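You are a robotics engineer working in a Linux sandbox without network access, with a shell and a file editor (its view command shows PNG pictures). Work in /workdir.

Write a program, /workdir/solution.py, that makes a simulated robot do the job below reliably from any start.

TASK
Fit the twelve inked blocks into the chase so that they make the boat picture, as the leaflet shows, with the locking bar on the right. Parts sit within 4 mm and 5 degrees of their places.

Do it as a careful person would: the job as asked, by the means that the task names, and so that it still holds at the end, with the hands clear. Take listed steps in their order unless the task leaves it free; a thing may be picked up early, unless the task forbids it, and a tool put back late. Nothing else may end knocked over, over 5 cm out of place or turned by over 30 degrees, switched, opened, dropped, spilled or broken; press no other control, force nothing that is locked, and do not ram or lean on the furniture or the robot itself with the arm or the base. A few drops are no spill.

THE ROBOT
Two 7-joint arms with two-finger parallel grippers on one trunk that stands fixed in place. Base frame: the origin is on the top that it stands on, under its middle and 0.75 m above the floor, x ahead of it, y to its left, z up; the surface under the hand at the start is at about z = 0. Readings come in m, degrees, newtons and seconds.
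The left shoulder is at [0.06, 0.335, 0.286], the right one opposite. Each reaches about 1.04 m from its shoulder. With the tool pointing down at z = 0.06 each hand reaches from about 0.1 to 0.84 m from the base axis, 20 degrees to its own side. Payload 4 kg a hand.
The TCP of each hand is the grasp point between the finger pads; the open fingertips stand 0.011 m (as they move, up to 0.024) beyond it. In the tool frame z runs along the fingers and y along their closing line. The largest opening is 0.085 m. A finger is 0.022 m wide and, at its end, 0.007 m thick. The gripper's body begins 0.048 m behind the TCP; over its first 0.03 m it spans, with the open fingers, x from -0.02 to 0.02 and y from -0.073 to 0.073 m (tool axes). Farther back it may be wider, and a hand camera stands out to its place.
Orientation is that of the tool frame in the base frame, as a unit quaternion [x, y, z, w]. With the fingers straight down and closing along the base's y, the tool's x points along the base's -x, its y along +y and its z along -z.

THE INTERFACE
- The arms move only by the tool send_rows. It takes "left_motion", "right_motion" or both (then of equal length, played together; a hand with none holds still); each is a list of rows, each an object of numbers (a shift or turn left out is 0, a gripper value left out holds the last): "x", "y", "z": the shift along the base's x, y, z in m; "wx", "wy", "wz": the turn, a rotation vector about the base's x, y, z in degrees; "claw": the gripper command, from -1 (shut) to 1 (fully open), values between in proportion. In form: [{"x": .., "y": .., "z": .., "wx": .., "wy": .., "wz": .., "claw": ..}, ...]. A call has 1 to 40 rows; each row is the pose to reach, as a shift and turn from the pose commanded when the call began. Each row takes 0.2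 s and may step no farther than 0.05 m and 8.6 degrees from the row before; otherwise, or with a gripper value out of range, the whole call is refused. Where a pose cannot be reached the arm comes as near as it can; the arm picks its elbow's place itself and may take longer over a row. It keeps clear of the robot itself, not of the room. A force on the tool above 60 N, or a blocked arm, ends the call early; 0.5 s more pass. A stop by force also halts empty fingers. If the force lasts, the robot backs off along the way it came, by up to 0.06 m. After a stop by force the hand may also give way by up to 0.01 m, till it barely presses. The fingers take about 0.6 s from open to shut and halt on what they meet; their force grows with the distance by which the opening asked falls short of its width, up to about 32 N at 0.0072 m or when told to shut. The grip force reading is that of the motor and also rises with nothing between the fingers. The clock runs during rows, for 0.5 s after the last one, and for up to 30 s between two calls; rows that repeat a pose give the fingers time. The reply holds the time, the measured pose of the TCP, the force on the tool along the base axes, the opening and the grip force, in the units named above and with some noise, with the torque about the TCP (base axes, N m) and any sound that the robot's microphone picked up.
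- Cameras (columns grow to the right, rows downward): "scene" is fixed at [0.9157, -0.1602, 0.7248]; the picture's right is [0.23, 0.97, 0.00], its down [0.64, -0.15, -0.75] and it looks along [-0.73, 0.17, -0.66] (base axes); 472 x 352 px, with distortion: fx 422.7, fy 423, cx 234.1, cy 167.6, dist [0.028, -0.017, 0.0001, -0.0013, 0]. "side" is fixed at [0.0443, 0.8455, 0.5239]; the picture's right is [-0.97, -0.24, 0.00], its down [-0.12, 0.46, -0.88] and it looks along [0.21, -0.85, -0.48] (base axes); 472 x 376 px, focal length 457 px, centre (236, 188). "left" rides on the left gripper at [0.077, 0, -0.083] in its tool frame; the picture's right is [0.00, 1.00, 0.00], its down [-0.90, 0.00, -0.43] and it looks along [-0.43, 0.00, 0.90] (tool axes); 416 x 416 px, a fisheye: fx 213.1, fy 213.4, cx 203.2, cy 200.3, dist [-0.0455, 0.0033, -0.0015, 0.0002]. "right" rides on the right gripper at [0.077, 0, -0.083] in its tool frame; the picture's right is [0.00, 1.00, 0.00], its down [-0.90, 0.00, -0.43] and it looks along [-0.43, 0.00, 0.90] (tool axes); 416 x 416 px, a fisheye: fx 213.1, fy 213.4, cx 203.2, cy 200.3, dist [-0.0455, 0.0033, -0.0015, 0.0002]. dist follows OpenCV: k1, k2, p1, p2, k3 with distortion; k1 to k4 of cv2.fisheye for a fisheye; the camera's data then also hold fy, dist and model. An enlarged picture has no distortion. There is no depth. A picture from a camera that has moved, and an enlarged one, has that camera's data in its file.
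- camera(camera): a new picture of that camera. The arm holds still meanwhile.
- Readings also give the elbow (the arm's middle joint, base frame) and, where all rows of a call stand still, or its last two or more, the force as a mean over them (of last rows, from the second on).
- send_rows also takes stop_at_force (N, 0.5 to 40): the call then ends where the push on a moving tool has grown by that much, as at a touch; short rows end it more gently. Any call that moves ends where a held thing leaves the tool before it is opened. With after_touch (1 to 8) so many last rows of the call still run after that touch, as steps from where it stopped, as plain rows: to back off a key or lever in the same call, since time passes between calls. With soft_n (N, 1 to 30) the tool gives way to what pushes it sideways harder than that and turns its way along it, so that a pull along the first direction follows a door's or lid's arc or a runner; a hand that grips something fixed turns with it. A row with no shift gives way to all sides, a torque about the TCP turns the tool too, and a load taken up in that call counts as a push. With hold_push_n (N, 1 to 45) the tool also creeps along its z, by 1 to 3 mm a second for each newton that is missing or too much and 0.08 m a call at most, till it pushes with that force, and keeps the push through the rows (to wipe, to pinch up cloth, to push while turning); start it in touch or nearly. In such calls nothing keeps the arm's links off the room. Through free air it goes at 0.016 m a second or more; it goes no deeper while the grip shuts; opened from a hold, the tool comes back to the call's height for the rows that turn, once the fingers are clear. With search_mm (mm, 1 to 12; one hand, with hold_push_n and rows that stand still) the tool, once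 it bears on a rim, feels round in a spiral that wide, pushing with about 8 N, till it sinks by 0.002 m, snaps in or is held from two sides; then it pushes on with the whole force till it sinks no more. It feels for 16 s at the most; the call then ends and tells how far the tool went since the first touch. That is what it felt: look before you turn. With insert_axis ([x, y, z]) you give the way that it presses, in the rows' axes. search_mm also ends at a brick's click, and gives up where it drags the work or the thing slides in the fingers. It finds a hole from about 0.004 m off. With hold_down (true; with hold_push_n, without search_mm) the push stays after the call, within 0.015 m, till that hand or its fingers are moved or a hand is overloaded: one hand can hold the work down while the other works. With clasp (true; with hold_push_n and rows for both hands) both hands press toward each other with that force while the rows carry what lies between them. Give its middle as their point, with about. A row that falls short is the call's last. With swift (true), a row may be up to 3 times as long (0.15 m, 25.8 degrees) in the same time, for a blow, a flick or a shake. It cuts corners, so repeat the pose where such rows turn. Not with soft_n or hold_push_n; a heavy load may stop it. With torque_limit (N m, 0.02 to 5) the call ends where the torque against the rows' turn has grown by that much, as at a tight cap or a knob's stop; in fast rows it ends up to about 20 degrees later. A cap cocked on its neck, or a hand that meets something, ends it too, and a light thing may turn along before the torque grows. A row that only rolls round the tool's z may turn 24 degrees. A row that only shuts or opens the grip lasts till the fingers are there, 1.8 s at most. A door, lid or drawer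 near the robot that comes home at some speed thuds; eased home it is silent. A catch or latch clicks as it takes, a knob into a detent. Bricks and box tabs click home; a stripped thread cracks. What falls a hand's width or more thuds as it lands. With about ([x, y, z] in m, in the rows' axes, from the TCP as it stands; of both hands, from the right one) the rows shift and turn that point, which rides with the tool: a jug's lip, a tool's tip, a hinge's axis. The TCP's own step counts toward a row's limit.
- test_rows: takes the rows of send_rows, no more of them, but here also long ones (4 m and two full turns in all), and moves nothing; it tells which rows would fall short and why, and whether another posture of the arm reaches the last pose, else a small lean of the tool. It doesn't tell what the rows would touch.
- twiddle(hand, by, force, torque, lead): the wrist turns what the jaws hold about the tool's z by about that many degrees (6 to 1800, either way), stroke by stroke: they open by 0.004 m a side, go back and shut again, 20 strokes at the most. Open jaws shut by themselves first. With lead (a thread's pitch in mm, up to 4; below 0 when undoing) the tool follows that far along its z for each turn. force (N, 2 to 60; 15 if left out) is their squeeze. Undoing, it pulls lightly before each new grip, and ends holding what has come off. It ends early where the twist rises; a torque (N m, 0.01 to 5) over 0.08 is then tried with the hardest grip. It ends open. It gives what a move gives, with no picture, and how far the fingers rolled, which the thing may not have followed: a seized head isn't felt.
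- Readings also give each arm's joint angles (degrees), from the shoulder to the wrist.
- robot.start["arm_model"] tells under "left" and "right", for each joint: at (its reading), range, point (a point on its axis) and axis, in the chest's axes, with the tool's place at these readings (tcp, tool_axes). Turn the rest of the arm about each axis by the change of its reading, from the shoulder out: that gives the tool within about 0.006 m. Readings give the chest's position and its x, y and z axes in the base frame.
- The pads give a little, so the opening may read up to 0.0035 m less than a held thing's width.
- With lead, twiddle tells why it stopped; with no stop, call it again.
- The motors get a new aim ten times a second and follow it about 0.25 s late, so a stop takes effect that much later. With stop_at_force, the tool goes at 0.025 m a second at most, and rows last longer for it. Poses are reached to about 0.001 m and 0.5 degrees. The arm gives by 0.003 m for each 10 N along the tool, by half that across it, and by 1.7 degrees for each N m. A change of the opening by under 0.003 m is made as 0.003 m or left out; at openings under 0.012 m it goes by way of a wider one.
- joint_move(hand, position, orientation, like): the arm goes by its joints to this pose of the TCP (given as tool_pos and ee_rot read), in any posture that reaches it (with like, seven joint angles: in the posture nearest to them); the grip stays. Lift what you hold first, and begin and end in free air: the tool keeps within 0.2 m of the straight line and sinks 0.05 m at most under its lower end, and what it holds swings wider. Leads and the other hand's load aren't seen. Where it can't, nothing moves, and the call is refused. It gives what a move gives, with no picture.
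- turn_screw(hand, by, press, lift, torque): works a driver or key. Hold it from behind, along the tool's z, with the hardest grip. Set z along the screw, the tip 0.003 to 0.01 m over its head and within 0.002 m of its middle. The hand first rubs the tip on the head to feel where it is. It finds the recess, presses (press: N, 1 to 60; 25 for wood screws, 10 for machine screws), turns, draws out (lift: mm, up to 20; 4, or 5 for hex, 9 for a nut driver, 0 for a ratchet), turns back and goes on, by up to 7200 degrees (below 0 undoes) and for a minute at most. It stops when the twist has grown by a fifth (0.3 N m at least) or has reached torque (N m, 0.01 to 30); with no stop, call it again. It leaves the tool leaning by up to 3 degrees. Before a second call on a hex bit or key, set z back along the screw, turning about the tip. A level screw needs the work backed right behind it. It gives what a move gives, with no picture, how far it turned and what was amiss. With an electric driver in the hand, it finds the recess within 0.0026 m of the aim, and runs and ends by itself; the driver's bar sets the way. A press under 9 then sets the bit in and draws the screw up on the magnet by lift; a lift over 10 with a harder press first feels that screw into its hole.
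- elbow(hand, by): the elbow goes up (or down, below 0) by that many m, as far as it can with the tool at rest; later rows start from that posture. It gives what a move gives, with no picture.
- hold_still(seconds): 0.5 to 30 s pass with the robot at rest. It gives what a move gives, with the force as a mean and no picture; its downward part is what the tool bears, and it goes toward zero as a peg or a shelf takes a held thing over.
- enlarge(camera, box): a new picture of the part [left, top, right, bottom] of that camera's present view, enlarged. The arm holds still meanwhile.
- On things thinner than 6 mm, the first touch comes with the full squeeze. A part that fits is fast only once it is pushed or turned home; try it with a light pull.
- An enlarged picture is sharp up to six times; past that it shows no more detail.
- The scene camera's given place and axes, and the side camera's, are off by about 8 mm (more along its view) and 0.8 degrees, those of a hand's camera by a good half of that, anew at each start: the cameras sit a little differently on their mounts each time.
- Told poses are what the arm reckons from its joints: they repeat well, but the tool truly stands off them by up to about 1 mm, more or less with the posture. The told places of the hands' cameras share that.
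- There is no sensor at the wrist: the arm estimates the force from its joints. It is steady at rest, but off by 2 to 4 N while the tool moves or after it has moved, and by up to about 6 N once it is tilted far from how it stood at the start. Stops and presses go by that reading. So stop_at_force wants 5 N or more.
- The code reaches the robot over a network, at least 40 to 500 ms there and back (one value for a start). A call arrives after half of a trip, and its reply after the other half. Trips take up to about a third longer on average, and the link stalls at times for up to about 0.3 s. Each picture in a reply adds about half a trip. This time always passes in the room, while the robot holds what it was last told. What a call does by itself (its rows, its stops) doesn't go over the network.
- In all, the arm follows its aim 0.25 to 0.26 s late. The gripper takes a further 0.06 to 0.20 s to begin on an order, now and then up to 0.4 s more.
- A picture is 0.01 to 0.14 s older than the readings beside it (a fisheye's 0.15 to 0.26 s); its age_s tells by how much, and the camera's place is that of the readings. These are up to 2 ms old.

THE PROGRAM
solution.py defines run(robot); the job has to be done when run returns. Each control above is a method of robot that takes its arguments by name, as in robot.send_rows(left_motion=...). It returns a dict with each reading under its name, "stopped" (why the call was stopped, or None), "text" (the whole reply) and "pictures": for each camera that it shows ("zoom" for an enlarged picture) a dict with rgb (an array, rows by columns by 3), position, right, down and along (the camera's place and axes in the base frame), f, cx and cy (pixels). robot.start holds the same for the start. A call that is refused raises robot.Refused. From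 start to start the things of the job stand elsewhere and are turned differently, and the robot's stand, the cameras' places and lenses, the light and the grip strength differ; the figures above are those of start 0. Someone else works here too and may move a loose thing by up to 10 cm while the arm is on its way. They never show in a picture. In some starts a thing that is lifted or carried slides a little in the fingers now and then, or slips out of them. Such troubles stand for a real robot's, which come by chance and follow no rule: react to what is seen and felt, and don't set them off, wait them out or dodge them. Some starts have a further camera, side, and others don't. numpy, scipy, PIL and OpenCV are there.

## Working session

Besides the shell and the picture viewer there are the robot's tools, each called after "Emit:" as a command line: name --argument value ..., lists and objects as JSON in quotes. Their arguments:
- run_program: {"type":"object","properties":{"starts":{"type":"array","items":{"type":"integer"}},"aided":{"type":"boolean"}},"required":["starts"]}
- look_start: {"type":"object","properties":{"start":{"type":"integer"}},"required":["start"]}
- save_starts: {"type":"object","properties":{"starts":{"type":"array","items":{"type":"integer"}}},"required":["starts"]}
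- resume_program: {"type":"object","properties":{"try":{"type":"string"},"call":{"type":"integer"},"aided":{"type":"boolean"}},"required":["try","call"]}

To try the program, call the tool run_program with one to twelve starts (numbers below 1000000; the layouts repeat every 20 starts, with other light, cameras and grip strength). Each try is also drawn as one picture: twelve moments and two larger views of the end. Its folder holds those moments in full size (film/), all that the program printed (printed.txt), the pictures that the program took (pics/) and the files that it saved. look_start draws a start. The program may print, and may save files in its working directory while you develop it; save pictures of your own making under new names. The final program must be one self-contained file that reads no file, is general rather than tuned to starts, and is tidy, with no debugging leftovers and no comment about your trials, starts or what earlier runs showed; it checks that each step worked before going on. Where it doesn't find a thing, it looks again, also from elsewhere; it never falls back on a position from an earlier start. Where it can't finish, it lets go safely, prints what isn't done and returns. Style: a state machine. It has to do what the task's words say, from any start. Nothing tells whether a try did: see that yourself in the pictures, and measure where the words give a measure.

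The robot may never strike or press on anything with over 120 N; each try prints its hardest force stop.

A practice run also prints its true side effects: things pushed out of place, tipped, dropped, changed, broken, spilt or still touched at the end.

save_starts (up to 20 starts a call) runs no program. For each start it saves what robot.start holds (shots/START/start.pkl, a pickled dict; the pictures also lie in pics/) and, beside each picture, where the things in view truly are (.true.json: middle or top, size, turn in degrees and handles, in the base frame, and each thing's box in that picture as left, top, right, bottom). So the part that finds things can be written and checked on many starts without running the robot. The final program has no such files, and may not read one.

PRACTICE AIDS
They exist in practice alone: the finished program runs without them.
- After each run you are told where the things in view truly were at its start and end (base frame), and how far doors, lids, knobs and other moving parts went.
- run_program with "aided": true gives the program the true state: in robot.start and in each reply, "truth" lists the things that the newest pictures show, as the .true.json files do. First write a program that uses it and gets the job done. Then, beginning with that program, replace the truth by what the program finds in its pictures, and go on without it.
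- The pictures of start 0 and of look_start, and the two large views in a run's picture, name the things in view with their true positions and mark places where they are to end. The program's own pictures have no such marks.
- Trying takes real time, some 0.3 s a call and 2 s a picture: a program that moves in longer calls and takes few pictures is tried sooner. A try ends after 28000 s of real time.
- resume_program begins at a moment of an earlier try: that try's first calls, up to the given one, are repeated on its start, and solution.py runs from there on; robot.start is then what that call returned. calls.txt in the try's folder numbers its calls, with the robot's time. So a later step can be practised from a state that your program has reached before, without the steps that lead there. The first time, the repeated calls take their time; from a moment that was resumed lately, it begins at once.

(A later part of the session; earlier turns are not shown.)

```bash
cd /workdir && ls && wc -l src/* && cat build.sh && cat src/1_model.py
```

```text
build.sh
core.py
dv.py
lib0.py
lv.py
par.sh
pics
runs
shots
solution.py
src
start0
t1.py
t2.py
t3.py
t4.py
t5.py
t6.py
t7.py
t8.py
v
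  253 src/1_model.py
  433 src/2_vision.py
  151 src/3_arm.py
  184 src/4_plan.py
  439 src/5_job.py
   68 src/dev.py
 1528 total
cd /workdir; cat src/[0-9]_*.py > core.py
if [ "$1" = dev ]; then cat core.py src/dev.py > solution.py; else cp core.py solution.py; fi
"""Fit the twelve woodcut blocks and the locking bar into the printing chase.

The hand cameras find the chase and the parts by their colours and edges. Each part is
taken by its top few millimetres, so that the fingers stay above its neighbours. It is
lowered beside them, pushed against them, let go and then looked at.

Lengths are in millimetres and angles in degrees. A pose is a 4 x 4 matrix. The frame of
a part, and of the chase, lies in its top face: x to the right of the picture, y to its
back, z up.
"""
from collections import Counter, namedtuple
from enum import Enum, auto
from itertools import product

import cv2
import numpy as np
from scipy.ndimage import gaussian_filter1d
from scipy.optimize import least_squares
from scipy.spatial.transform import Rotation

# --------------------------------------------------------------------------- poses

UP = np.array([0.0, 0.0, 1.0])
FINGERS_DOWN = np.diag([-1.0, 1.0, -1.0, 1.0])


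def shift(x=0.0, y=0.0, z=0.0):
    pose = np.eye(4)
    pose[:3, 3] = x, y, z
    return pose


def turn(x=0.0, y=0.0, z=0.0):
    pose = np.eye(4)
    pose[:3, :3] = Rotation.from_rotvec([x, y, z], degrees=True).as_matrix()
    return pose


def from_vector(vector):
    return shift(*vector[:3]) @ turn(*vector[3:])


def to_vector(pose):
    return np.r_[pose[:3, 3], Rotation.from_matrix(pose[:3, :3]).as_rotvec(degrees=True)]


def inverse(pose):
    return np.linalg.inv(pose)


def apply(pose, points):
    return np.asarray(points) @ pose[:3, :3].T + pose[:3, 3]


def unit(vectors):
    return vectors / np.maximum(np.linalg.norm(vectors, axis=-1, keepdims=True), 1e-9)


def difference(a, b):
    """Distance and angle between two poses."""
    vector = to_vector(inverse(a) @ b)
    return np.linalg.norm(vector[:3]), np.linalg.norm(vector[3:])


def lean_and_yaw(pose):
    """Split a rotation into a turn about the vertical and the lean that follows it."""
    axis = np.cross(UP, pose[:3, 2])
    lean = unit(axis) * np.degrees(np.arctan2(np.linalg.norm(axis), pose[2, 2]))
    upright = turn(*-lean) @ pose
    return lean, np.degrees(np.arctan2(upright[1, 0], upright[0, 0]))


def tilt_of(pose):
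    return np.degrees(np.arccos(np.clip(pose[2, 2], -1, 1)))


def levelled(pose):
    return shift(*pose[:3, 3]) @ turn(z=lean_and_yaw(pose)[1])


# --------------------------------------------------------------------------- things


def rectangle(left, right, front, back):
    return np.array([[left, front], [right, front], [right, back], [left, back]], float)


def side_normals(corners):
    along = unit(np.roll(corners, -1, axis=0) - corners)
    return np.c_[along[:, 1], -along[:, 0]]


def inset(corners, by):
    after = side_normals(corners)
    before = np.roll(after, 1, axis=0)
    return corners - by * (before + after) / (1 + (before * after).sum(1))[:, None]


def centroid(corners):
    moments = cv2.moments(np.float32(corners))
    return np.array([moments["m10"], moments["m01"]]) / moments["m00"]


def at_height(corners, z):
    return np.c_[corners, np.full(len(corners), z)]


class Solid:
    """An upright convex prism, placed by a pose."""

    def __init__(self, pose, corners, low, high):
        normals = side_normals(corners)
        local = np.r_[at_height(normals, 0), [UP, -UP]]
        self.normals = local @ pose[:3, :3].T
        self.limits = np.r_[(normals * corners).sum(1), high, -low] + self.normals @ pose[:3, 3]

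    def clearance(self, points):
        return (points @ self.normals.T - self.limits).max(1)

    def hides(self, eye, points, margin):
        """Which of the points lie behind this solid, grown by the margin."""
        start = self.normals @ eye - self.limits - margin
        rate = (points - eye) @ self.normals.T
        crossing = -start / np.where(np.abs(rate) < 1e-9, 1e-9, rate)
        enter = np.where(rate < 0, crossing, 0).max(1)
        leave = np.where(rate >= 0, crossing, 1).min(1)
        return enter < np.minimum(leave, 1 - 4.0 / np.linalg.norm(points - eye, axis=1))


PICTURE_MIDDLE = np.array([97.0, 69.0])
PLAY = 0.25             # each part is this much smaller, all round, than its field
RIM = 12.0              # width of the chase's rim
FLOOR = -10.0           # heights in the chase's frame
BOARD = -14.0
TABLE = -26.0
BLOCK_TOP = 12.0
OPENING = rectangle(-97.5, 97.5, -69.5, 69.5)
OUTSIDE = inset(OPENING, -RIM)
WALLS = [np.array([OUTSIDE[i - 1], OUTSIDE[i], OPENING[i], OPENING[i - 1]])
         for i in range(4)]     # left, front, right, back
LABELS = (rectangle(-25, 25, -80.1, -70.5), rectangle(98.4, 108, -25, 25))
BOARD_AREA = rectangle(-440, 440, -105, 165)
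WORK_AREA = rectangle(-560, 560, -260, 205)
LEAFLET = shift(0, 185, TABLE) @ turn(x=-26)    # it stands behind the board and leans back


class Part:
    """A block or the bar: its shape, its colour and its place in the chase.

    The colour is (log red/green, log blue/green, log brightness), with the chase's floor
    as grey. The ink covers the top and a band round the upper end of the sides.
    """

    def __init__(self, name, row, field, colour, height=22.0, band=7.0, mast=None):
        field = np.array(field, float) - PICTURE_MIDDLE
        middle = centroid(field)
        self.name, self.row, self.height, self.band, self.mast = name, row, height, band, mast
        self.colour = np.array(colour)
        self.corners = inset(field - middle, PLAY)
        self.normals = side_normals(self.corners)
        self.radius = np.linalg.norm(self.corners, axis=1).max()
        self.area = cv2.contourArea(np.float32(self.corners))
        self.place = shift(*middle, FLOOR + height)

    def solid(self, pose):
        return Solid(pose, self.corners, -self.height, 0.0)

    def foot(self, pose):
        return apply(pose, at_height(self.corners, -self.height))

    def top(self, pose):
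        return apply(pose, at_height(self.corners, 0.0))


# In the leaflet's order: front row, middle row, back row, locking bar.
BLOCKS = [
    Part("sea", 0, [(0, 0), (52, 0), (36, 44), (0, 44)], (-0.21, 0.56, 4.6)),
    Part("hull", 0, [(52, 0), (118, 0), (138, 44), (36, 44)], (0.99, -0.23, 4.4)),
    Part("wake", 0, [(118, 0), (180, 0), (180, 44), (138, 44)], (-0.68, -0.09, 4.5)),
    Part("headland", 1, [(0, 44), (42, 44), (62, 92), (0, 92)], (-0.42, -0.68, 4.5)),
    Part("jib", 1, [(42, 44), (88, 44), (88, 92), (62, 92)], (0.06, -0.10, 5.25), mast=3.0),
    Part("sail", 1, [(88, 44), (140, 44), (116, 92), (88, 92)], (0.64, -0.84, 4.6)),
    Part("hill", 1, [(140, 44), (180, 44), (180, 92), (116, 92)], (0.35, 0.58, 4.6)),
    Part("cloud", 2, [(0, 92), (30, 92), (38, 138), (0, 138)], (0.0, 0.01, 4.75)),
    Part("dawn sky", 2, [(30, 92), (62, 92), (81, 138), (38, 138)], (0.46, 0.08, 5.1)),
    Part("topsail", 2, [(62, 92), (116, 92), (93, 138), (81, 138)], (0.42, -0.32, 4.4)),
    Part("gull", 2, [(116, 92), (146, 92), (136, 138), (93, 138)], (-0.35, 0.19, 5.05)),
    Part("sun", 2, [(146, 92), (180, 92), (180, 138), (136, 138)], (0.29, -1.24, 4.75)),
]
BAR = Part("locking bar", 3, rectangle(180, 194, 0, 138), (0.33, -0.49, 4.8), 20.0, 20.0)
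PARTS = BLOCKS + [BAR]


def chase_walls(chase):
    return [Solid(chase, wall, BOARD, 0.0) for wall in WALLS]


class Ground:
    """What a part can rest on: the table, the board, the chase and the other parts."""

    def __init__(self, chase, poses):
        self.chase, self.poses = chase, poses
        self.table, self.board, self.floor = chase[2, 3] + np.array([TABLE, BOARD, FLOOR])

    def beyond(self, area, pose):
        """How far a pose's origin lies outside an area of the chase's frame."""
        spot = apply(inverse(self.chase), pose[:3, 3])[:2]
        return ((spot - area) * side_normals(area)).sum(1).max()

    def holds(self, pose):
        return self.beyond(WORK_AREA, pose) < 0

    def neighbours(self, part, pose, within):
        return [other for other, place in self.poses.items() if other is not part
                and np.linalg.norm(place[:2, 3] - pose[:2, 3]) < within]

    def levels(self, part, pose):
        """The heights at which the part's foot may lie flat near this pose."""
        levels = [self.table] * bool(self.beyond(BOARD_AREA, pose) > -10)
        if self.beyond(BOARD_AREA, pose) < 10 and self.beyond(OUTSIDE, pose) > -10:
            levels.append(self.board)
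        if self.beyond(OUTSIDE, pose) < 10:
            levels += [self.floor, self.chase[2, 3]]
        return levels + [self.poses[other][2, 3] for other in self.neighbours(part, pose, 35)[:1]]

    def uneven(self, part, pose):
        """Whether there is anything near this pose for the part to lean on."""
        return bool(-8 < self.beyond(BOARD_AREA, pose) < part.radius + 8
                    or self.beyond(OUTSIDE, pose) < part.radius
                    or self.neighbours(part, pose, part.radius + 20))

    def bears(self, part, pose):
        lowest = part.foot(pose)[:, 2].min()
        return self.table - 12 < lowest < self.chase[2, 3] + BLOCK_TOP + 5


def fingertip(gap):
    """How far the fingertips stand beyond the grasp point at this opening."""
    return np.interp(gap, [0, 14, 30, 38, 46.5, 53, 60.5, 72, 85],
                     [23.8, 24.2, 23.7, 22.9, 21.6, 20.5, 18.9, 15.7, 10.9])


def finger_solids(tool, gap):
    """The gripper, as far as it can stand in its own camera's view."""
    tip, half = fingertip(gap), gap / 2
    solids = [Solid(tool, rectangle(-30, 30, -45, 45), -80, -48)]
    for mirror in (np.eye(4), turn(z=180)):
        solids += [Solid(tool @ mirror, rectangle(-11, 11, half + 0.8, half + 9), tip - 40, tip),
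                   Solid(tool @ mirror, rectangle(-12, 12, half + 4, half + 22), tip - 45, tip - 10),
                   Solid(tool @ mirror, rectangle(-20, 20, half + 2, 75), -80, tip - 35)]
    return solids
```

```bash
cd /workdir && cat src/2_vision.py
```

```text
# --------------------------------------------------------------------------- pictures


Face = namedtuple("Face", "spots colours")


def camera_pose(picture):
    pose = shift(*np.asarray(picture["position"]) * 1000)
    axes = np.array([picture["right"], picture["down"], picture["along"]]).T
    pose[:3, :3] = Rotation.from_matrix(axes).as_matrix()
    return pose


class View:
    """An enlarged picture of a hand camera, with that camera's corrections."""

    def __init__(self, picture, tool, gap, mount=np.eye(4), cast=np.zeros(3)):
        self.rgb = np.float32(picture["rgb"])
        self.focal, self.centre = picture["f"], np.array([picture["cx"], picture["cy"]])
        self.told, self.tool, self.cast = camera_pose(picture), tool, cast
        self.fingers = finger_solids(tool, gap)
        self.correct(mount)

    def correct(self, mount):
        self.camera = self.told @ mount
        self.eye = self.camera[:3, 3]

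    def local(self, points):
        return (points - self.eye) @ self.camera[:3, :3]

    def project(self, points):
        local = self.local(points)
        return self.focal * local[..., :2] / np.maximum(local[..., 2:], 1.0) + self.centre

    def pixel_size(self, point):
        return max(self.local(point)[2], 1.0) / self.focal

    def contains(self, pixels, border=0.0):
        limit = np.array(self.rgb.shape[1::-1]) - 1 - border
        return ((pixels >= border) & (pixels <= limit)).all(-1)

    def sample(self, pixels):
        return cv2.remap(self.rgb, np.float32(pixels), None, cv2.INTER_LINEAR,
                         borderMode=cv2.BORDER_REPLICATE)

    def colour(self, rgb):
        logs = np.log(rgb + 8.0)
        return np.stack([logs[..., 0] - logs[..., 1], logs[..., 2] - logs[..., 1],
                         logs.mean(-1)], -1) - self.cast

    def sees(self, points, solids=()):
        seen = self.contains(self.project(points), 4.0)
        for solid in self.fingers + list(solids):
            seen &= ~solid.hides(self.eye, points, 0.6)
        return seen

    def face(self, pose, corners, solids=()):
        """Visible spots all over a flat face and their colours, or None if it is hidden."""
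        a, b = (grid.reshape(-1, 1) for grid in np.meshgrid(*[np.linspace(0.08, 0.92, 13)] * 2))
        spots = at_height((corners[0] * (1 - a) + corners[1] * a) * (1 - b)
                          + (corners[3] * (1 - a) + corners[2] * a) * b, 0.0)
        spots = spots[self.sees(apply(pose, spots), solids)]
        if len(spots) < 30:
            return None
        return Face(spots, self.colour(self.sample(self.project(apply(pose, spots))[None])[0]))

    def from_above(self, z, size=1.0, reach=330.0):
        """The picture laid onto a level plane: image, where it is valid, and its origin."""
        height, width = self.rgb.shape[:2]
        pixels = np.array([[0, 0], [width, 0], [width, height], [0, height]])
        rays = at_height((pixels - self.centre) / self.focal, 1.0) @ self.camera[:3, :3].T
        spots = rays[:, :2] * (self.eye[2] - z) / np.maximum(-rays[:, 2:], 0.05)
        spots = self.eye[:2] + np.clip(spots, -reach, reach)
        origin, end = spots.min(0), spots.max(0) + 8 * size
        xs, ys = np.meshgrid(np.arange(origin[0], end[0], size), np.arange(origin[1], end[1], size))
        pixels = self.project(np.stack([xs, ys, np.full_like(xs, z)], -1))
        blur = 0.4 * size / self.pixel_size(np.r_[(origin + end) / 2, z])
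        image = cv2.remap(cv2.GaussianBlur(self.rgb, (0, 0), max(blur, 0.3)), np.float32(pixels),
                          None, cv2.INTER_LINEAR, borderMode=cv2.BORDER_REPLICATE)
        return np.uint8(image), self.contains(pixels), origin


def colour_error(colour, part):
    """How unlike the part's ink a colour is; up to about 3 it may be that ink."""
    red, blue, bright = np.moveaxis(colour - part.colour, -1, 0)
    hue = unit(part.colour[:2])
    strength = np.linalg.norm(part.colour[:2])
    paler = (red * hue[0] + blue * hue[1]) / (0.05 + 0.17 * strength)
    other = (blue * hue[0] - red * hue[1]) / (0.05 + 0.06 * strength)
    return np.sqrt(paler ** 2 + other ** 2 + (bright / 0.3) ** 2)


# --------------------------------------------------------------------------- edges

INK, PLAIN, DARKER = range(3)
Edges = namedtuple("Edges", "points along outward kind line")
Found = namedtuple("Found", "points normals pixels weights lines")
Sighting = namedtuple("Sighting", "pose support coverage detail", defaults=(0.0, 0.0, 0.0))


def sample_lines(lines, spacing):
    """Points along lines, each given as (start, end, outward direction, kind of edge)."""
    rows = []
    for number, (start, end, outward, kind) in enumerate(lines):
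        length = np.linalg.norm(end - start)
        count = max(2, int(length / spacing))
        gap = min(2.5 / length, 0.3)
        rows += [(start + (end - start) * share, (end - start) / length, outward, kind, number)
                 for share in np.linspace(gap, 1 - gap, count)]
    return Edges(*(np.array(column) for column in zip(*rows)))


def side_pixels(part, pose, view):
    """For each side of the part, how many pixels a millimetre of its height takes up."""
    middles = at_height(part.corners + np.roll(part.corners, -1, axis=0), 0.0) / 2
    facing = (unit(apply(inverse(pose), view.eye) - middles)[:, :2] * part.normals).sum(1)
    return facing / view.pixel_size(pose[:3, 3])


def part_edges(part, pose, view, lit, kinds):
    """The part's visible edges. The top's colour ends at the INK edges: on the lit sides,
    where the band is as bright as the top, that is the band's lower edge."""
    top = at_height(part.corners, 0.0)
    lines = []
    for side, scale in enumerate(side_pixels(part, pose, view)):
        start, end, outward = top[side], top[(side + 1) % 4], np.r_[part.normals[side], 0.0]
        if INK in kinds and part.mast and side == 1:
            lines.append((start - part.mast * outward, end - part.mast * outward, outward, DARKER))
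        elif INK in kinds:
            depth = part.band * (side in lit)
            lines.append((start - depth * UP, end - depth * UP, outward, INK))
        if PLAIN in kinds:
            depths = {0.0, part.band, part.height} if scale * part.band > 3 else {0.0}
            lines += [(start - depth * UP, end - depth * UP, outward, PLAIN) for depth in depths]
    return sample_lines(lines, 3.0)


def chase_edges(fine):
    """The edges of the labels and, if fine, the stretches of the rim between them."""
    def loop(corners, sign, kind):
        top = at_height(corners, 0.0)
        return [(top[i], top[(i + 1) % 4], sign * normal, kind)
                for i, normal in enumerate(at_height(side_normals(corners), 0.0))]

    labels = sample_lines(loop(LABELS[0], 1, DARKER) + loop(LABELS[1], 1, DARKER), 4.0)
    if not fine:
        return labels
    rim = sample_lines(loop(OPENING, -1, DARKER) + loop(OUTSIDE, 1, PLAIN), 5.0)
    apart = np.linalg.norm(rim.points[:, None] - labels.points, axis=2).min(1) > 6
    rim = rim._replace(line=rim.line + 8)
    return Edges(*(np.r_[a, b[apart]] for a, b in zip(labels, rim)))


def find_edges(view, pose, edges, reach, solids=(), top=None):
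    """Search across each visible edge point, up to reach, for the step in colour."""
    points = apply(pose, edges.points)
    seen = view.sees(points, solids)
    edges, points = Edges(*(column[seen] for column in edges)), points[seen]
    if len(points) < 8:
        return None
    pixel = view.pixel_size(points.mean(0))
    pixels = view.project(points)
    along = unit(view.project(points + edges.along @ pose[:3, :3].T) - pixels)
    normals = np.c_[along[:, 1], -along[:, 0]]
    outward = view.project(points + edges.outward @ pose[:3, :3].T) - pixels
    normals *= np.sign((normals * outward).sum(1))[:, None]

    beside = int(2 * max(2.0, 0.7 / pixel))
    half = int(2 * max(1.5, reach / pixel)) + 1
    steps = np.arange(-half - 3 * beside, half + 3 * beside + 1) / 2
    across = pixels[:, None] + steps[:, None] * normals[:, None]
    profiles = np.mean([view.sample(across + offset * max(1.0, 0.6 / pixel) * along[:, None])
                        for offset in range(-2, 3)], axis=0)
    slopes = 2 * gaussian_filter1d(np.sqrt(profiles + 4), 1.6, axis=1, order=1)
    strength = np.where((edges.kind == DARKER)[:, None], np.maximum(-slopes.sum(2), 0) / 1.7,
                        np.linalg.norm(slopes, axis=2))

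    def window(values, offset=0):
        return values[:, 3 * beside + offset:values.shape[1] - 3 * beside + offset]

    peak = (window(strength) > window(strength, -1)) & (window(strength) >= window(strength, 1))
    score = np.minimum(window(strength), 0.5 + 0.2 * window(strength)) * peak
    score *= 1 - 0.5 * (np.arange(-half, half + 1) / half) ** 2
    if top is not None:
        nearest = np.argsort(np.linalg.norm(edges.points[:, None] - top.spots, axis=2), axis=1)[:, :25]
        error = view.colour(profiles) - np.median(top.colours[nearest], axis=1)[:, None]
        hue = (error[..., :2] ** 2).sum(2) / (
            0.08 + 0.25 * np.linalg.norm(np.median(top.colours, axis=0)[:2])) ** 2
        alike = np.exp(-hue - (error[..., 2] / 0.22) ** 2)
        beyond = np.max([window(alike, k * beside) for k in (1, 2, 3)], axis=0)
        within = np.max([window(alike, -k * beside) for k in (1, 2)], axis=0)
        score *= np.where((edges.kind == INK)[:, None], within * (1.02 - beyond), 0.5)
    rows, best = np.arange(len(points)), score.argmax(1)
    before, at, after = (strength[rows, best + 3 * beside + k] for k in (-1, 0, 1))
    offsets = best - half + np.clip(0.5 * (before - after) / (before - 2 * at + after - 1e-9), -1, 1)
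    weights = np.clip((score[rows, best] - 0.015) / 0.08, 0, 1)
    return Found(edges.points, normals, pixels + normals * offsets[:, None] / 2, weights, edges.line)


def misfit(view, pose, found):
    return ((view.project(apply(pose, found.points)) - found.pixels) * found.normals).sum(1)


def solve_pose(view, pose, found, prior, spread, tolerance):
    """Move the pose onto the edges found; the prior holds it within the spread per axis."""
    spread = np.asarray(spread, float)
    for _ in range(4):
        errors = misfit(view, pose, found)
        slopes = np.array([misfit(view, pose @ nudge, found) - errors for nudge in NUDGES]).T / 0.01
        weights = found.weights / (1 + (errors / tolerance) ** 2) ** 2 / tolerance ** 2
        normal = slopes.T @ (slopes * weights[:, None]) + np.diag(spread ** -2.0)
        pull = slopes.T @ (errors * weights) + to_vector(inverse(prior) @ pose) / spread ** 2
        pose = pose @ from_vector(-np.linalg.solve(normal, pull))
    return pose


NUDGES = [from_vector(0.01 * axis) for axis in np.eye(6)]


def agreement(view, pose, found):
    """For each edge point, how well the picture bears it out (0 to 1)."""
    tolerance = max(0.7, 0.3 / view.pixel_size(pose[:3, 3]))
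    return found.weights * np.exp(-0.5 * (misfit(view, pose, found) / tolerance) ** 2)


def fit_outline(view, part, start, prior, spread, reaches, solids, lit):
    pose = start
    for reach in reaches:
        top = view.face(pose, part.corners, solids)
        if top is None or colour_error(np.median(top.colours, axis=0), part) > 4:
            return Sighting(start)
        edges = part_edges(part, pose, view, lit, (INK, PLAIN) if reach < 1 else (INK,))
        found = find_edges(view, pose, edges, reach, solids, top)
        if found is None:
            return Sighting(start)
        tolerance = max(0.6, 0.4 * reach / view.pixel_size(pose[:3, 3]))
        pose = solve_pose(view, pose, found, prior, spread, tolerance)
    outline = part_edges(part, pose, view, lit, (INK,))
    found = find_edges(view, pose, outline, 1.0, solids, top)
    others = find_edges(view, pose, part_edges(part, pose, view, lit, (PLAIN,)), 0.8, solids)
    if found is None or others is None:
        return Sighting(start)
    agreed = agreement(view, pose, found)
    by_side = [agreed[found.lines == line].mean() for line in set(found.lines)]
    return Sighting(pose, (agreed.mean() + np.mean(by_side)) / 2, len(agreed) / len(outline.line),
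                    agreement(view, pose, others).mean())


def fit_part(view, part, start, spread, solids=(), reaches=(6, 3, 1.5, 0.8)):
    """The part's pose near start, and how well the picture bears out its edges."""
    best, lit = fit_outline(view, part, start, start, spread, reaches, solids, ()), ()
    scales = side_pixels(part, best.pose, view)
    for side in np.argsort(-scales):
        if scales[side] * part.band > 1 and best.support > 0.25:
            fit = fit_outline(view, part, best.pose, start, spread, reaches, solids, lit + (side,))
            if merit(fit) > merit(best):
                best, lit = fit, lit + (side,)
    return best


def merit(sighting):
    return (0.75 * sighting.support + 0.25 * sighting.detail) * min(1.0, sighting.coverage / 0.75)


def fit_chase(view, start, spread, reaches, solids=()):
    pose = start
    for reach in reaches:
        found = find_edges(view, pose, chase_edges(reach < 3), reach, solids)
        if found is None:
            return Sighting(start)
        tolerance = max(0.5, 0.4 * reach / view.pixel_size(pose[:3, 3]))
        pose = solve_pose(view, pose, found, start, spread, tolerance)
    return Sighting(pose, agreement(view, pose, found).mean(),
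                    len(found.weights) / len(chase_edges(True).line))


# --------------------------------------------------------------------------- searching

FIXED = 1e-3
LYING = (30, 30, FIXED, FIXED, FIXED, 30)
LEANING = (30, 30, 12, 25, 25, 30)
BEARINGS = np.radians(np.arange(0, 360, 3))
COMPASS = np.c_[np.cos(BEARINGS), np.sin(BEARINGS)]
Patch = namedtuple("Patch", "hull colour")


def disc(size):
    return cv2.getStructuringElement(cv2.MORPH_ELLIPSE, (size, size))


def find_chase(view, z):
    """The chase's rough pose from its two yellow labels, or None."""
    image, valid, origin = view.from_above(z)
    yellow = cv2.GaussianBlur(np.float32(image[..., :2]).min(2) - image[..., 2], (0, 0), 1.2)
    poses = []
    for threshold in (20, 35, 55):
        mask = cv2.morphologyEx(np.uint8((yellow > threshold) & valid), cv2.MORPH_CLOSE, np.ones((3, 3)))
        boxes = map(cv2.minAreaRect, cv2.findContours(mask, cv2.RETR_LIST, cv2.CHAIN_APPROX_SIMPLE)[0])
        spots = [origin + box[0] for box in boxes if 40 < max(box[1]) < 62 and 4 < min(box[1]) < 17]
        front, side = (label.mean(0) for label in LABELS)
        for a in spots:
            for b in spots:
                if abs(np.linalg.norm(b - a) / np.linalg.norm(side - front) - 1) < 0.12:
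                    yaw = np.degrees(np.arctan2(*(b - a)[::-1]) - np.arctan2(*(side - front)[::-1]))
                    poses.append(shift(*(a + b) / 2, z) @ turn(z=yaw) @ shift(*-(front + side) / 2))
    fits = [fit_chase(view, pose, (20, 20, 20, 1.5, 1.5, 10), (5, 3, 2.5, 1.5, 1)) for pose in poses]
    best = max(fits, key=lambda fit: fit.support, default=None)
    return best.pose if best and best.support > 0.4 else None


def find_patches(view, parts, z):
    """Areas of about a part's size that are even in colour or have one of the parts' inks."""
    image, valid, origin = view.from_above(z)
    colours = view.colour(np.float32(image))
    masks = [cv2.morphologyEx(np.uint8(colour_error(colours, part) < 2.3), cv2.MORPH_CLOSE, disc(9))
             for part in parts]
    image = cv2.medianBlur(image, 7)
    smooth = cv2.GaussianBlur(np.sqrt(np.float32(image) + 4), (0, 0), 0.7)
    smooth += smooth - smooth.mean(2, keepdims=True)
    steepness = np.sqrt(sum((cv2.Sobel(smooth, -1, x, 1 - x) ** 2).sum(2) for x in (0, 1))) / 8
    masks += [np.uint8(steepness < threshold) for threshold in (0.09, 0.18, 0.36)]
    patches = []
    for mask in masks:
        mask = cv2.morphologyEx(mask * valid, cv2.MORPH_OPEN, disc(5))
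        count, labels, stats, _ = cv2.connectedComponentsWithStats(mask, connectivity=4)
        for label in range(1, count):
            left, top, width, height, area = stats[label]
            if 200 < area < 4800 and max(width, height) < 170:
                rows, columns = np.nonzero(labels[top:top + height, left:left + width] == label)
                hull = cv2.convexHull(np.int32(np.c_[columns + left, rows + top]))[:, 0] + origin
                rgb = np.median(image[rows + top, columns + left], axis=0)
                patches.append(Patch(hull, view.colour(rgb)))
    return patches


def likely_poses(part, patch, z):
    """Level poses at which the part's outline resembles the patch, with their misfits."""
    middle = centroid(patch.hull)
    seen = ((patch.hull - middle) @ COMPASS.T).max(0)
    model = (part.corners @ COMPASS.T).max(0)
    errors = np.array([np.std(seen - np.roll(model, step)) for step in range(len(COMPASS))])
    errors += 0.3 * max(abs(seen.mean() + 2 - model.mean()) - 2, 0)
    dips = np.flatnonzero((errors <= np.roll(errors, 1)) & (errors < np.roll(errors, -1)))
    return [(errors[step], shift(*middle, z) @ turn(z=np.degrees(BEARINGS[step])))
            for step in dips if errors[step] < min(errors.min() + 1.2, 0.15 * part.radius)]


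def along_ray(view, pose, z):
    """The pose, moved along the line of sight to that height."""
    ray = pose[:3, 3] - view.eye
    return shift(*ray * (z - pose[2, 3]) / ray[2]) @ pose


def refine(view, part, starts, ground, solids=()):
    """The best fit from these rough poses: lying flat if that will do, else leaning."""
    fits = [Sighting(starts[0])]
    for start in starts:
        for level in ground.levels(part, start):
            flat = along_ray(view, levelled(start), level + part.height)
            fits.append(fit_part(view, part, flat, LYING, solids))
    best = max(fits, key=merit)
    if merit(best) > 0.92:
        return best
    for start in starts[:3]:
        if ground.uneven(part, start):
            leans = [turn(x, y) for x, y in 20 * COMPASS[::24]]
            for guess in [start] + [levelled(start) @ lean for lean in leans]:
                fit = fit_part(view, part, guess, LEANING, solids)
                if 4 < tilt_of(fit.pose) < 50 and ground.bears(part, fit.pose):
                    fits.append(fit)
    return max(fits, key=lambda fit: merit(fit) - 0.08 * (tilt_of(fit.pose) > 1))


def search(view, parts, ground, solids=()):
    """Sightings of those of the parts that the picture shows anywhere."""
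    z = ground.board + BLOCKS[0].height
    patches = find_patches(view, parts, z)
    sightings = {}
    for part in parts:
        guesses = sorted((guess for patch in patches if colour_error(patch.colour, part) < 3.2
                          for guess in likely_poses(part, patch, z)), key=lambda guess: guess[0])
        starts = []
        for _, pose in guesses:
            if ground.holds(pose) and all(np.any(np.greater(difference(pose, start), (4, 12)))
                                          for start in starts):
                starts.append(pose)
        if starts:
            best = refine(view, part, starts[:6], ground, solids)
            if merit(best) > 0.6:
                sightings[part] = best
    return sightings


def fit_held(view, part, expected):
    """The pose of a part between the fingers, where it may have slid or swung."""
    across = part is not BAR
    spread = (6, 1, 4, 1.5, 15, 1.5) if across else (1, 6, 2, 4, 1.5, 1.5)
    fits = [fit_part(view, part, expected, spread)]
    if merit(fits[0]) < 0.85:
        for slide, drop, swing in product((0, 7, -7), (0, -4), (0, 18, -18)):
            change = shift(slide, 0, drop) @ turn(y=swing) if across else shift(0, slide, drop) @ turn(x=swing)
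            fits.append(fit_part(view, part, expected @ change, spread))
    return max(fits, key=merit)


def calibrate(views, z):
    """The camera's offset on its mount and the chase's pose, from views at several yaws."""
    poses = [find_chase(view, z) for view in views]
    if any(pose is None for pose in poses):
        return None
    values = np.r_[np.zeros(6), poses[0][:2, 3], lean_and_yaw(poses[0])[1]]

    def unpack(values):
        return from_vector(values[:6]), shift(*values[6:8], z) @ turn(z=values[8])

    def residuals(values):
        mount, pose = unpack(values)
        errors = [values[:3] / 10, values[3:6]]
        for view, edges in zip(views, found):
            view.correct(mount)
            errors.append(misfit(view, pose, edges) * edges.weights)
        return np.concatenate(errors)

    found = [find_edges(view, pose, chase_edges(True), 1.2) for view, pose in zip(views, poses)]
    if any(edges is None for edges in found):
        return None
    values = least_squares(residuals, values).x
    values = least_squares(residuals, values, loss="soft_l1", f_scale=0.4).x
    if np.median(np.abs(residuals(values))) > 0.8:
        return None
    return unpack(values)
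```

```bash
cd /workdir && cat src/3_arm.py src/4_plan.py
```

```text
# --------------------------------------------------------------------------- arms
# A stance is a pose of the tool as six numbers: the position, the lean from straight down
# (a level rotation vector) and the yaw, which counts whole turns as the wrist does.

WRIST = 310.0           # from the grasp point back to the wrist
NEAREST = 205.0         # the wrist's level distance from the shoulder, at least and at most
FARTHEST = 690.0
OPEN = 85.0


class Trouble(Exception):
    """A step did not come out as planned."""


def pose_of(stance):
    return shift(*stance[:3]) @ turn(*stance[3:5]) @ turn(z=stance[5]) @ FINGERS_DOWN


def raised(stance, by):
    return stance + [0, 0, by, 0, 0, 0]


def wrapped(angle):
    return (angle + 180) % 360 - 180


def subdivided(stances, length, angle):
    """The way through the stances in short steps, without the first stance."""
    steps = []
    for start, end in zip(stances, stances[1:]):
        change = end - start
        count = max(np.linalg.norm(change[:3]) / length, np.linalg.norm(change[3:]) / angle, 1)
        steps += list(np.linspace(start, end, int(np.ceil(count)) + 1)[1:])
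    return steps


class Arm:
    """One arm with its gripper and its camera."""

    def __init__(self, robot, side):
        self.robot, self.side, self.sign = robot, side, 1 if side == "left" else -1
        start = robot.start
        shoulder = np.array(start["arm_model"][side]["point"][0]) @ np.array(start["chest axes"])
        self.shoulder = 1000 * (shoulder + start["chest position"])[:2]
        self.read(start)
        self.aim = self.stance
        self.lens = start["pictures"][side]
        self.camera = inverse(self.tool) @ camera_pose(self.lens)
        self.mount, self.cast, self.chase, self.calibrated = np.eye(4), np.zeros(3), None, False

    def read(self, reply):
        self.tool = shift(*1000 * np.array(reply[self.side + "_tool_pos"]))
        self.tool[:3, :3] = Rotation.from_quat(reply[self.side + "_ee_rot"]).as_matrix()
        self.gap = 1000 * reply[self.side + "_finger_gap"]
        self.stance = self.stance_of(self.tool, -self.sign * reply[self.side + "_joint angles"][6])

    def easiest_yaw(self, point):
        """The yaw at which the wrist's last joint is in the middle of its range."""
        x, y = point[:2] - self.shoulder
        return np.degrees(np.arctan2(y, x)) + 180 * self.sign

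    def twist(self, stance):
        return stance[5] - self.easiest_yaw(stance)

    def stance_of(self, pose, twist=0.0):
        """The stance for a tool pose, with the wrist wound about that far."""
        lean, yaw = lean_and_yaw(pose @ FINGERS_DOWN)
        near = self.easiest_yaw(pose[:3, 3]) + twist
        return np.r_[pose[:3, 3], lean[:2], near + wrapped(yaw - near)]

    def upright(self, point, twist=0.0):
        return np.r_[point, 0, 0, self.easiest_yaw(np.asarray(point)) + twist]

    def outreach(self, stance):
        """The level offset of the wrist from the shoulder."""
        return apply(pose_of(stance), [0, 0, -WRIST])[:2] - self.shoulder

    def rows(self, stances):
        start, rows, last = pose_of(self.aim), [], np.zeros(3)
        for stance in stances:
            vector = to_vector(pose_of(stance) @ inverse(start))[3:]
            vector = min((vector + turns * 360 * unit(vector) for turns in (-1, 0, 1)),
                         key=lambda option: np.linalg.norm(option - last))
            values, last = np.r_[(stance[:3] - self.aim[:3]) / 1000, vector], vector
            rows.append(dict(zip(("x", "y", "z", "wx", "wy", "wz"), values.tolist())))
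        return rows

    def can_follow(self, stances):
        try:
            reply = self.robot.test_rows(**{self.side + "_motion": self.rows(stances)})
        except self.robot.Refused:
            return False
        return reply["text"].startswith("every row is in reach")

    def send(self, rows, **options):
        try:
            reply = self.robot.send_rows(**{self.side + "_motion": rows}, **options)
        except self.robot.Refused as refusal:
            raise Trouble(f"a move was refused: {refusal}")
        self.read(reply)
        return reply["stopped"]

    def move(self, *stances, pace=45.0, gap=None, touch=None):
        """Go through the stances, pace mm a row. With touch, stop at that force.
        Returns whether the whole way was gone."""
        steps = subdivided([self.aim, *stances], pace, 8.0)
        steps += steps[-1:] * (0 if touch else 2)
        while steps:
            count = 20 if len(steps) > 22 else 22
            chunk, steps = steps[:count], steps[count:]
            claw = {} if gap is None else {"claw": gap * 2 / OPEN - 1}
            stopped = self.send([{**row, **claw} for row in self.rows(chunk)],
                                **({"stop_at_force": touch} if touch else {}))
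            way = np.array([self.aim] + subdivided([self.aim, *chunk], 0.25, 0.25))
            off = np.linalg.norm(way - self.stance, axis=1)
            self.aim = way[off.argmin()] if stopped else chunk[-1]
            if np.linalg.norm(self.aim - self.stance) > 9:
                self.aim = self.stance
                raise Trouble(f"the {self.side} arm did not get where it was sent")
            if stopped and not touch:
                raise Trouble(f"the {self.side} arm was stopped: {stopped}")
            if stopped:
                return False
        return True

    def settle(self, within=1.5):
        """In free air, make up what the tool stands off its aim."""
        if np.linalg.norm(self.aim - self.stance) > within:
            goal, self.aim = self.aim, self.stance
            self.move(goal)

    def set_gap(self, gap):
        self.send([{"claw": min(gap, OPEN) * 2 / OPEN - 1}] * 2)

    def look(self, point, radius):
        """A picture of the level square that reaches that far round the point."""
        lens, camera = self.lens, self.tool @ self.camera @ self.mount
        local = apply(inverse(camera), point + at_height(radius * COMPASS[::10], 0.0))
        flat = np.clip(local[:, :2] / np.maximum(local[:, 2:], 1.0), -1.3, 1.3)
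        middle, half = (flat.min(0) + flat.max(0)) / 2, max(np.ptp(flat, axis=0).max() / 2, 0.1)
        grid = middle + half * np.stack(np.meshgrid(*[np.linspace(-1, 1, 9)] * 2), -1)
        matrix = np.array([[lens["f"], 0, lens["cx"]], [0, lens["fy"], lens["cy"]], [0, 0, 1]])
        pixels = cv2.fisheye.distortPoints(grid, matrix, np.array(lens["dist"], float))
        low = np.floor([pixels[:, 0, 0].max(), pixels[0, :, 1].max()])
        high = np.ceil([pixels[:, -1, 0].min(), pixels[-1, :, 1].min()])
        size = np.array(lens["rgb"].shape[1::-1])
        box = np.r_[np.clip(low, 0, size - 40), np.clip(high, 40, size)]
        picture = self.robot.enlarge(camera=self.side, box=box.astype(int).tolist())
        return View(picture["pictures"]["zoom"], self.tool, self.gap, self.mount, self.cast)


# --------------------------------------------------------------------------- planning

SHALLOW = 5.0           # how far the fingertips reach below the top of a part to be seated
DEEP = 11.0             # and of one that is only to be moved
HEADROOM = 18.0         # between what is carried and what it passes over
Grip = namedtuple("Grip", "held width roll cost")
Plan = namedtuple("Plan", "arm grip opening grasp goal seating")


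def gripper_points(gap):
    """Points on the outside of the fingers, the gripper and its camera, in the tool frame."""
    tip, half = fingertip(gap), gap / 2
    finger = [(half, tip), (half + 3.5, tip), (half + 7, tip), (half, tip - 8), (half + 8, tip - 8),
              (half + 9, tip - 18), (half + 14, tip - 28)]
    points = [(x, sign * y, z) for x in np.linspace(-11, 11, 5) for y, z in finger for sign in (1, -1)]
    points += [(x, sign * min(half + 34, 74), z) for x in (-20, 0, 20) for sign in (1, -1)
               for z in (tip - 48, tip - 75)]
    points += [(x, y, z) for x, z in ((-70, -62), (-70, -110), (62, -72), (98, -80), (98, -115))
               for y in (-20, 0, 20)]
    return np.array(points)


def grips(part, sides, depth, pitches=(0,), rolls=(0,)):
    """Ways to pinch two opposite sides. held is the part's pose in the tool frame."""
    near, far = (part.corners[[side, (side + 1) % 4]] for side in sides)
    skew = np.degrees(np.arccos(np.clip(-part.normals[sides[0]] @ part.normals[sides[1]], -1, 1)))
    if skew > 28:
        return
    closing = unit(part.normals[sides[1]] - part.normals[sides[0]])
    across = np.array([closing[1], -closing[0]])
    low = max((face @ across).min() for face in (near, far))
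    high = min((face @ across).max() for face in (near, far))
    margin = min(9.0, (high - low) / 2)
    offset = np.clip(0.0, low + margin, high - margin)
    reached = []
    for face in (near, far):
        face = face[np.argsort(face @ across)]
        reached.append(np.interp([offset - 11, offset + 11], face @ across, face @ closing))
    width = reached[1].max() - reached[0].min()
    centre = offset * across + (reached[1].max() + reached[0].min()) / 2 * closing
    yaw = np.degrees(np.arctan2(across[1], across[0]))
    for flip, pitch, roll in product((0, 180), pitches, rolls):
        tool = (shift(*centre, -depth) @ turn(z=yaw + flip) @ turn(y=pitch) @ FINGERS_DOWN
                @ shift(z=-fingertip(width)))
        yield Grip(inverse(tool), width, roll, skew / 8 + (pitch / 20) ** 2 + (roll / 8) ** 2)


def grasp_pose(grip, pose):
    """Where the tool stands to take that grip on a part at this pose."""
    tip = shift(z=fingertip(grip.width))
    return pose @ inverse(grip.held) @ tip @ turn(x=grip.roll) @ inverse(tip)


def strain(arm, stance):
    """How awkward a stance is for the arm; infinite if it is out of reach."""
    reach, twist = np.linalg.norm(arm.outreach(stance)), abs(arm.twist(stance))
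    if not NEAREST - 15 < reach < FARTHEST or twist > 165:
        return np.inf
    beyond_middle = -arm.sign * stance[1] - 60
    return sum((max(excess, 0) / scale) ** 2 for excess, scale in (
        (twist - 110, 20), (NEAREST + 20 - reach, 15), (reach - 600, 50), (beyond_middle, 120)))


class Planner:
    """Chooses grips, free spots and ways for the scene as it was last seen."""

    def __init__(self, ground):
        self.ground, self.chase, self.poses = ground, ground.chase, ground.poses
        self.leaflet = Solid(self.chase @ LEAFLET, rectangle(-900, 900, 0, 500), -50, 330)

    def ceiling(self, but=None):
        """The height above which nothing is in the way."""
        tops = [part.top(pose)[:, 2].max() for part, pose in self.poses.items() if part is not but]
        return max(tops + [self.chase[2, 3] + BLOCK_TOP])

    def room(self, stance, gap, but):
        """The distance from the gripper to the nearest thing except that part."""
        solids = [part.solid(pose) for part, pose in self.poses.items() if part is not but]
        solids += chase_walls(self.chase) + [
            self.leaflet, Solid(self.chase, OUTSIDE, BOARD, FLOOR),
            Solid(self.chase, BOARD_AREA, TABLE, BOARD), Solid(self.chase, 9 * BOARD_AREA, -99, TABLE)]
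        points = apply(pose_of(stance), gripper_points(gap))
        return min(solid.clearance(points).min() for solid in solids)

    def clear_of(self, arm, stance, nearest=NEAREST + 20):
        """The stance, moved as far as needed from the arm's shoulder and from the leaflet."""
        stance, offset = stance.copy(), arm.outreach(stance)
        stance[:2] += unit(offset) * max(nearest - np.linalg.norm(offset), 0)
        points = apply(pose_of(stance), gripper_points(OPEN))
        normal = self.leaflet.normals[0]
        stance[:2] += normal[:2] / (normal[:2] @ normal[:2]) * max(-self.leaflet.clearance(points).min(), 0)
        return stance

    def way(self, arm, start, goal):
        """Stances from start to goal, both of which stand above everything."""
        nearest = [min(np.linalg.norm(arm.outreach(end)), NEAREST + 20) for end in (start, goal)]
        steps = subdivided([start, goal], 90.0, 32.0)
        shares = np.linspace(0, 1, len(steps) + 1)[1:]
        return [self.clear_of(arm, step, np.interp(share, [0, 0.25, 0.75, 1],
                                                   [nearest[0], NEAREST + 20, NEAREST + 20, nearest[1]]))
                for step, share in zip(steps[:-1], shares)] + [goal]

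    def above(self, stance, gap, part=None, held=None, spare=HEADROOM):
        """The stance, raised till the gripper and what it holds stand above everything."""
        points = gripper_points(gap) if held is None else np.r_[gripper_points(gap), part.foot(held)]
        lowest = apply(pose_of(stance), points)[:, 2].min()
        return raised(stance, max(self.ceiling(None if held is None else part) + spare - lowest, 0))

    def viewpoint(self, arm, point, height, twist=0.0):
        """An upright stance whose camera looks down on the point from that height."""
        stance = arm.upright(np.r_[point[:2], point[2] + height + arm.camera[2, 3]], twist)
        stance[:2] -= 0.6 * apply(pose_of(stance), arm.camera[:3, 3])[:2] - 0.6 * stance[:2]
        offset = arm.outreach(stance)
        stance[:2] -= unit(offset) * max(np.linalg.norm(offset) - FARTHEST + 50, 0)
        return self.clear_of(arm, stance)

    def free_spots(self, part):
        """Places on the board with room round them for the part and the fingers."""
        spots = []
        for x, y in product(range(-390, 391, 30), range(-45, 106, 30)):
            pose = self.chase @ shift(x, y, BOARD + part.height)
            room = min([self.ground.beyond(OUTSIDE, pose)] + [
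                np.linalg.norm(place[:2, 3] - pose[:2, 3]) - other.radius
                for other, place in self.poses.items() if other is not part]) - part.radius
            if room > 0 and self.ground.beyond(BOARD_AREA, pose) < -part.radius:
                spots.append((max(25 - room, 0) / 4, pose))
        return spots

    def grasps(self, arms, part, options):
        """Each arm's grasps with room for the fingers, as (cost, plan without a goal)."""
        for arm, grip in product(arms, options):
            grasp = arm.stance_of(grasp_pose(grip, self.poses[part]))
            cost = grip.cost + strain(arm, grasp)
            for play, extra in ((7.0, 0.0), (4.0, 2.0)) if cost < np.inf else ():
                opening = min(grip.width + 2 * play + DEEP * abs(grip.roll) / 30, OPEN)
                if self.room(grasp, opening, part) > 2:
                    yield cost + extra, Plan(arm, grip, opening, grasp, None, False)
                    break

    def seating_plans(self, arms, part):
        """Plans that take the part straight to its place."""
        if tilt_of(self.poses[part]) > 8:
            return []
        plans = []
        options = list(grips(part, (1, 3) if part is BAR else (0, 2), SHALLOW))
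        for cost, plan in self.grasps(arms, part, options):
            goal = plan.arm.stance_of(plan.arm.chase @ part.place @ inverse(plan.grip.held))
            plans.append((cost + strain(plan.arm, goal), plan._replace(goal=goal, seating=True)))
        return plans

    def set_down(self, arm, part, held, start):
        """The best stance to put the held part down at, so that it can be taken again."""
        options = []
        for (cost, spot), yaw in product(self.free_spots(part), (0, 60, -60, 180)):
            goal = arm.stance_of(spot @ turn(z=yaw) @ inverse(held))
            again = np.linalg.norm(spot[:2, 3] - arm.shoulder)
            cost += (strain(arm, goal) + abs(yaw) / 90 + np.linalg.norm(goal[:2] - start[:2]) / 150
                     + (max(NEAREST + 45 - again, 0) / 10) ** 2)
            options.append((cost, goal))
        for cost, goal in sorted(options, key=lambda option: option[0]):
            if cost < np.inf and self.room(goal, OPEN, part) > 2:
                return goal
        return None

    def moving_plans(self, arms, part):
        """Plans that only take the part to a better spot; their goals are chosen later."""
        options = [grip for sides in ((0, 2), (1, 3)) for grip in grips(
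            part, sides, DEEP, (0, 15, -15, 25, -25, 35, -35, 45, -45), (0, 10, -10, 18, -18))
            if grip.width < OPEN - 12]
        return [(cost + 9, plan) for cost, plan in self.grasps(arms, part, options)]


def entry_offset(part, outlines):
    """The small shift from the part's place that leaves it most room among these outlines."""
    corners = part.top(part.place)[:, :2]
    offsets = np.array(list(product(np.arange(-2, 9.1, 0.25), repeat=2)))
    room = np.full(len(offsets), 4.0)
    for outline in outlines:
        axes = np.r_[side_normals(corners), -side_normals(outline)]
        apart = (outline @ axes.T).min(0) - (corners @ axes.T).max(0) - offsets @ axes.T
        room = np.minimum(room, apart.max(1))
    return offsets[np.argmax(room - 0.05 * np.linalg.norm(offsets, axis=1))]
```

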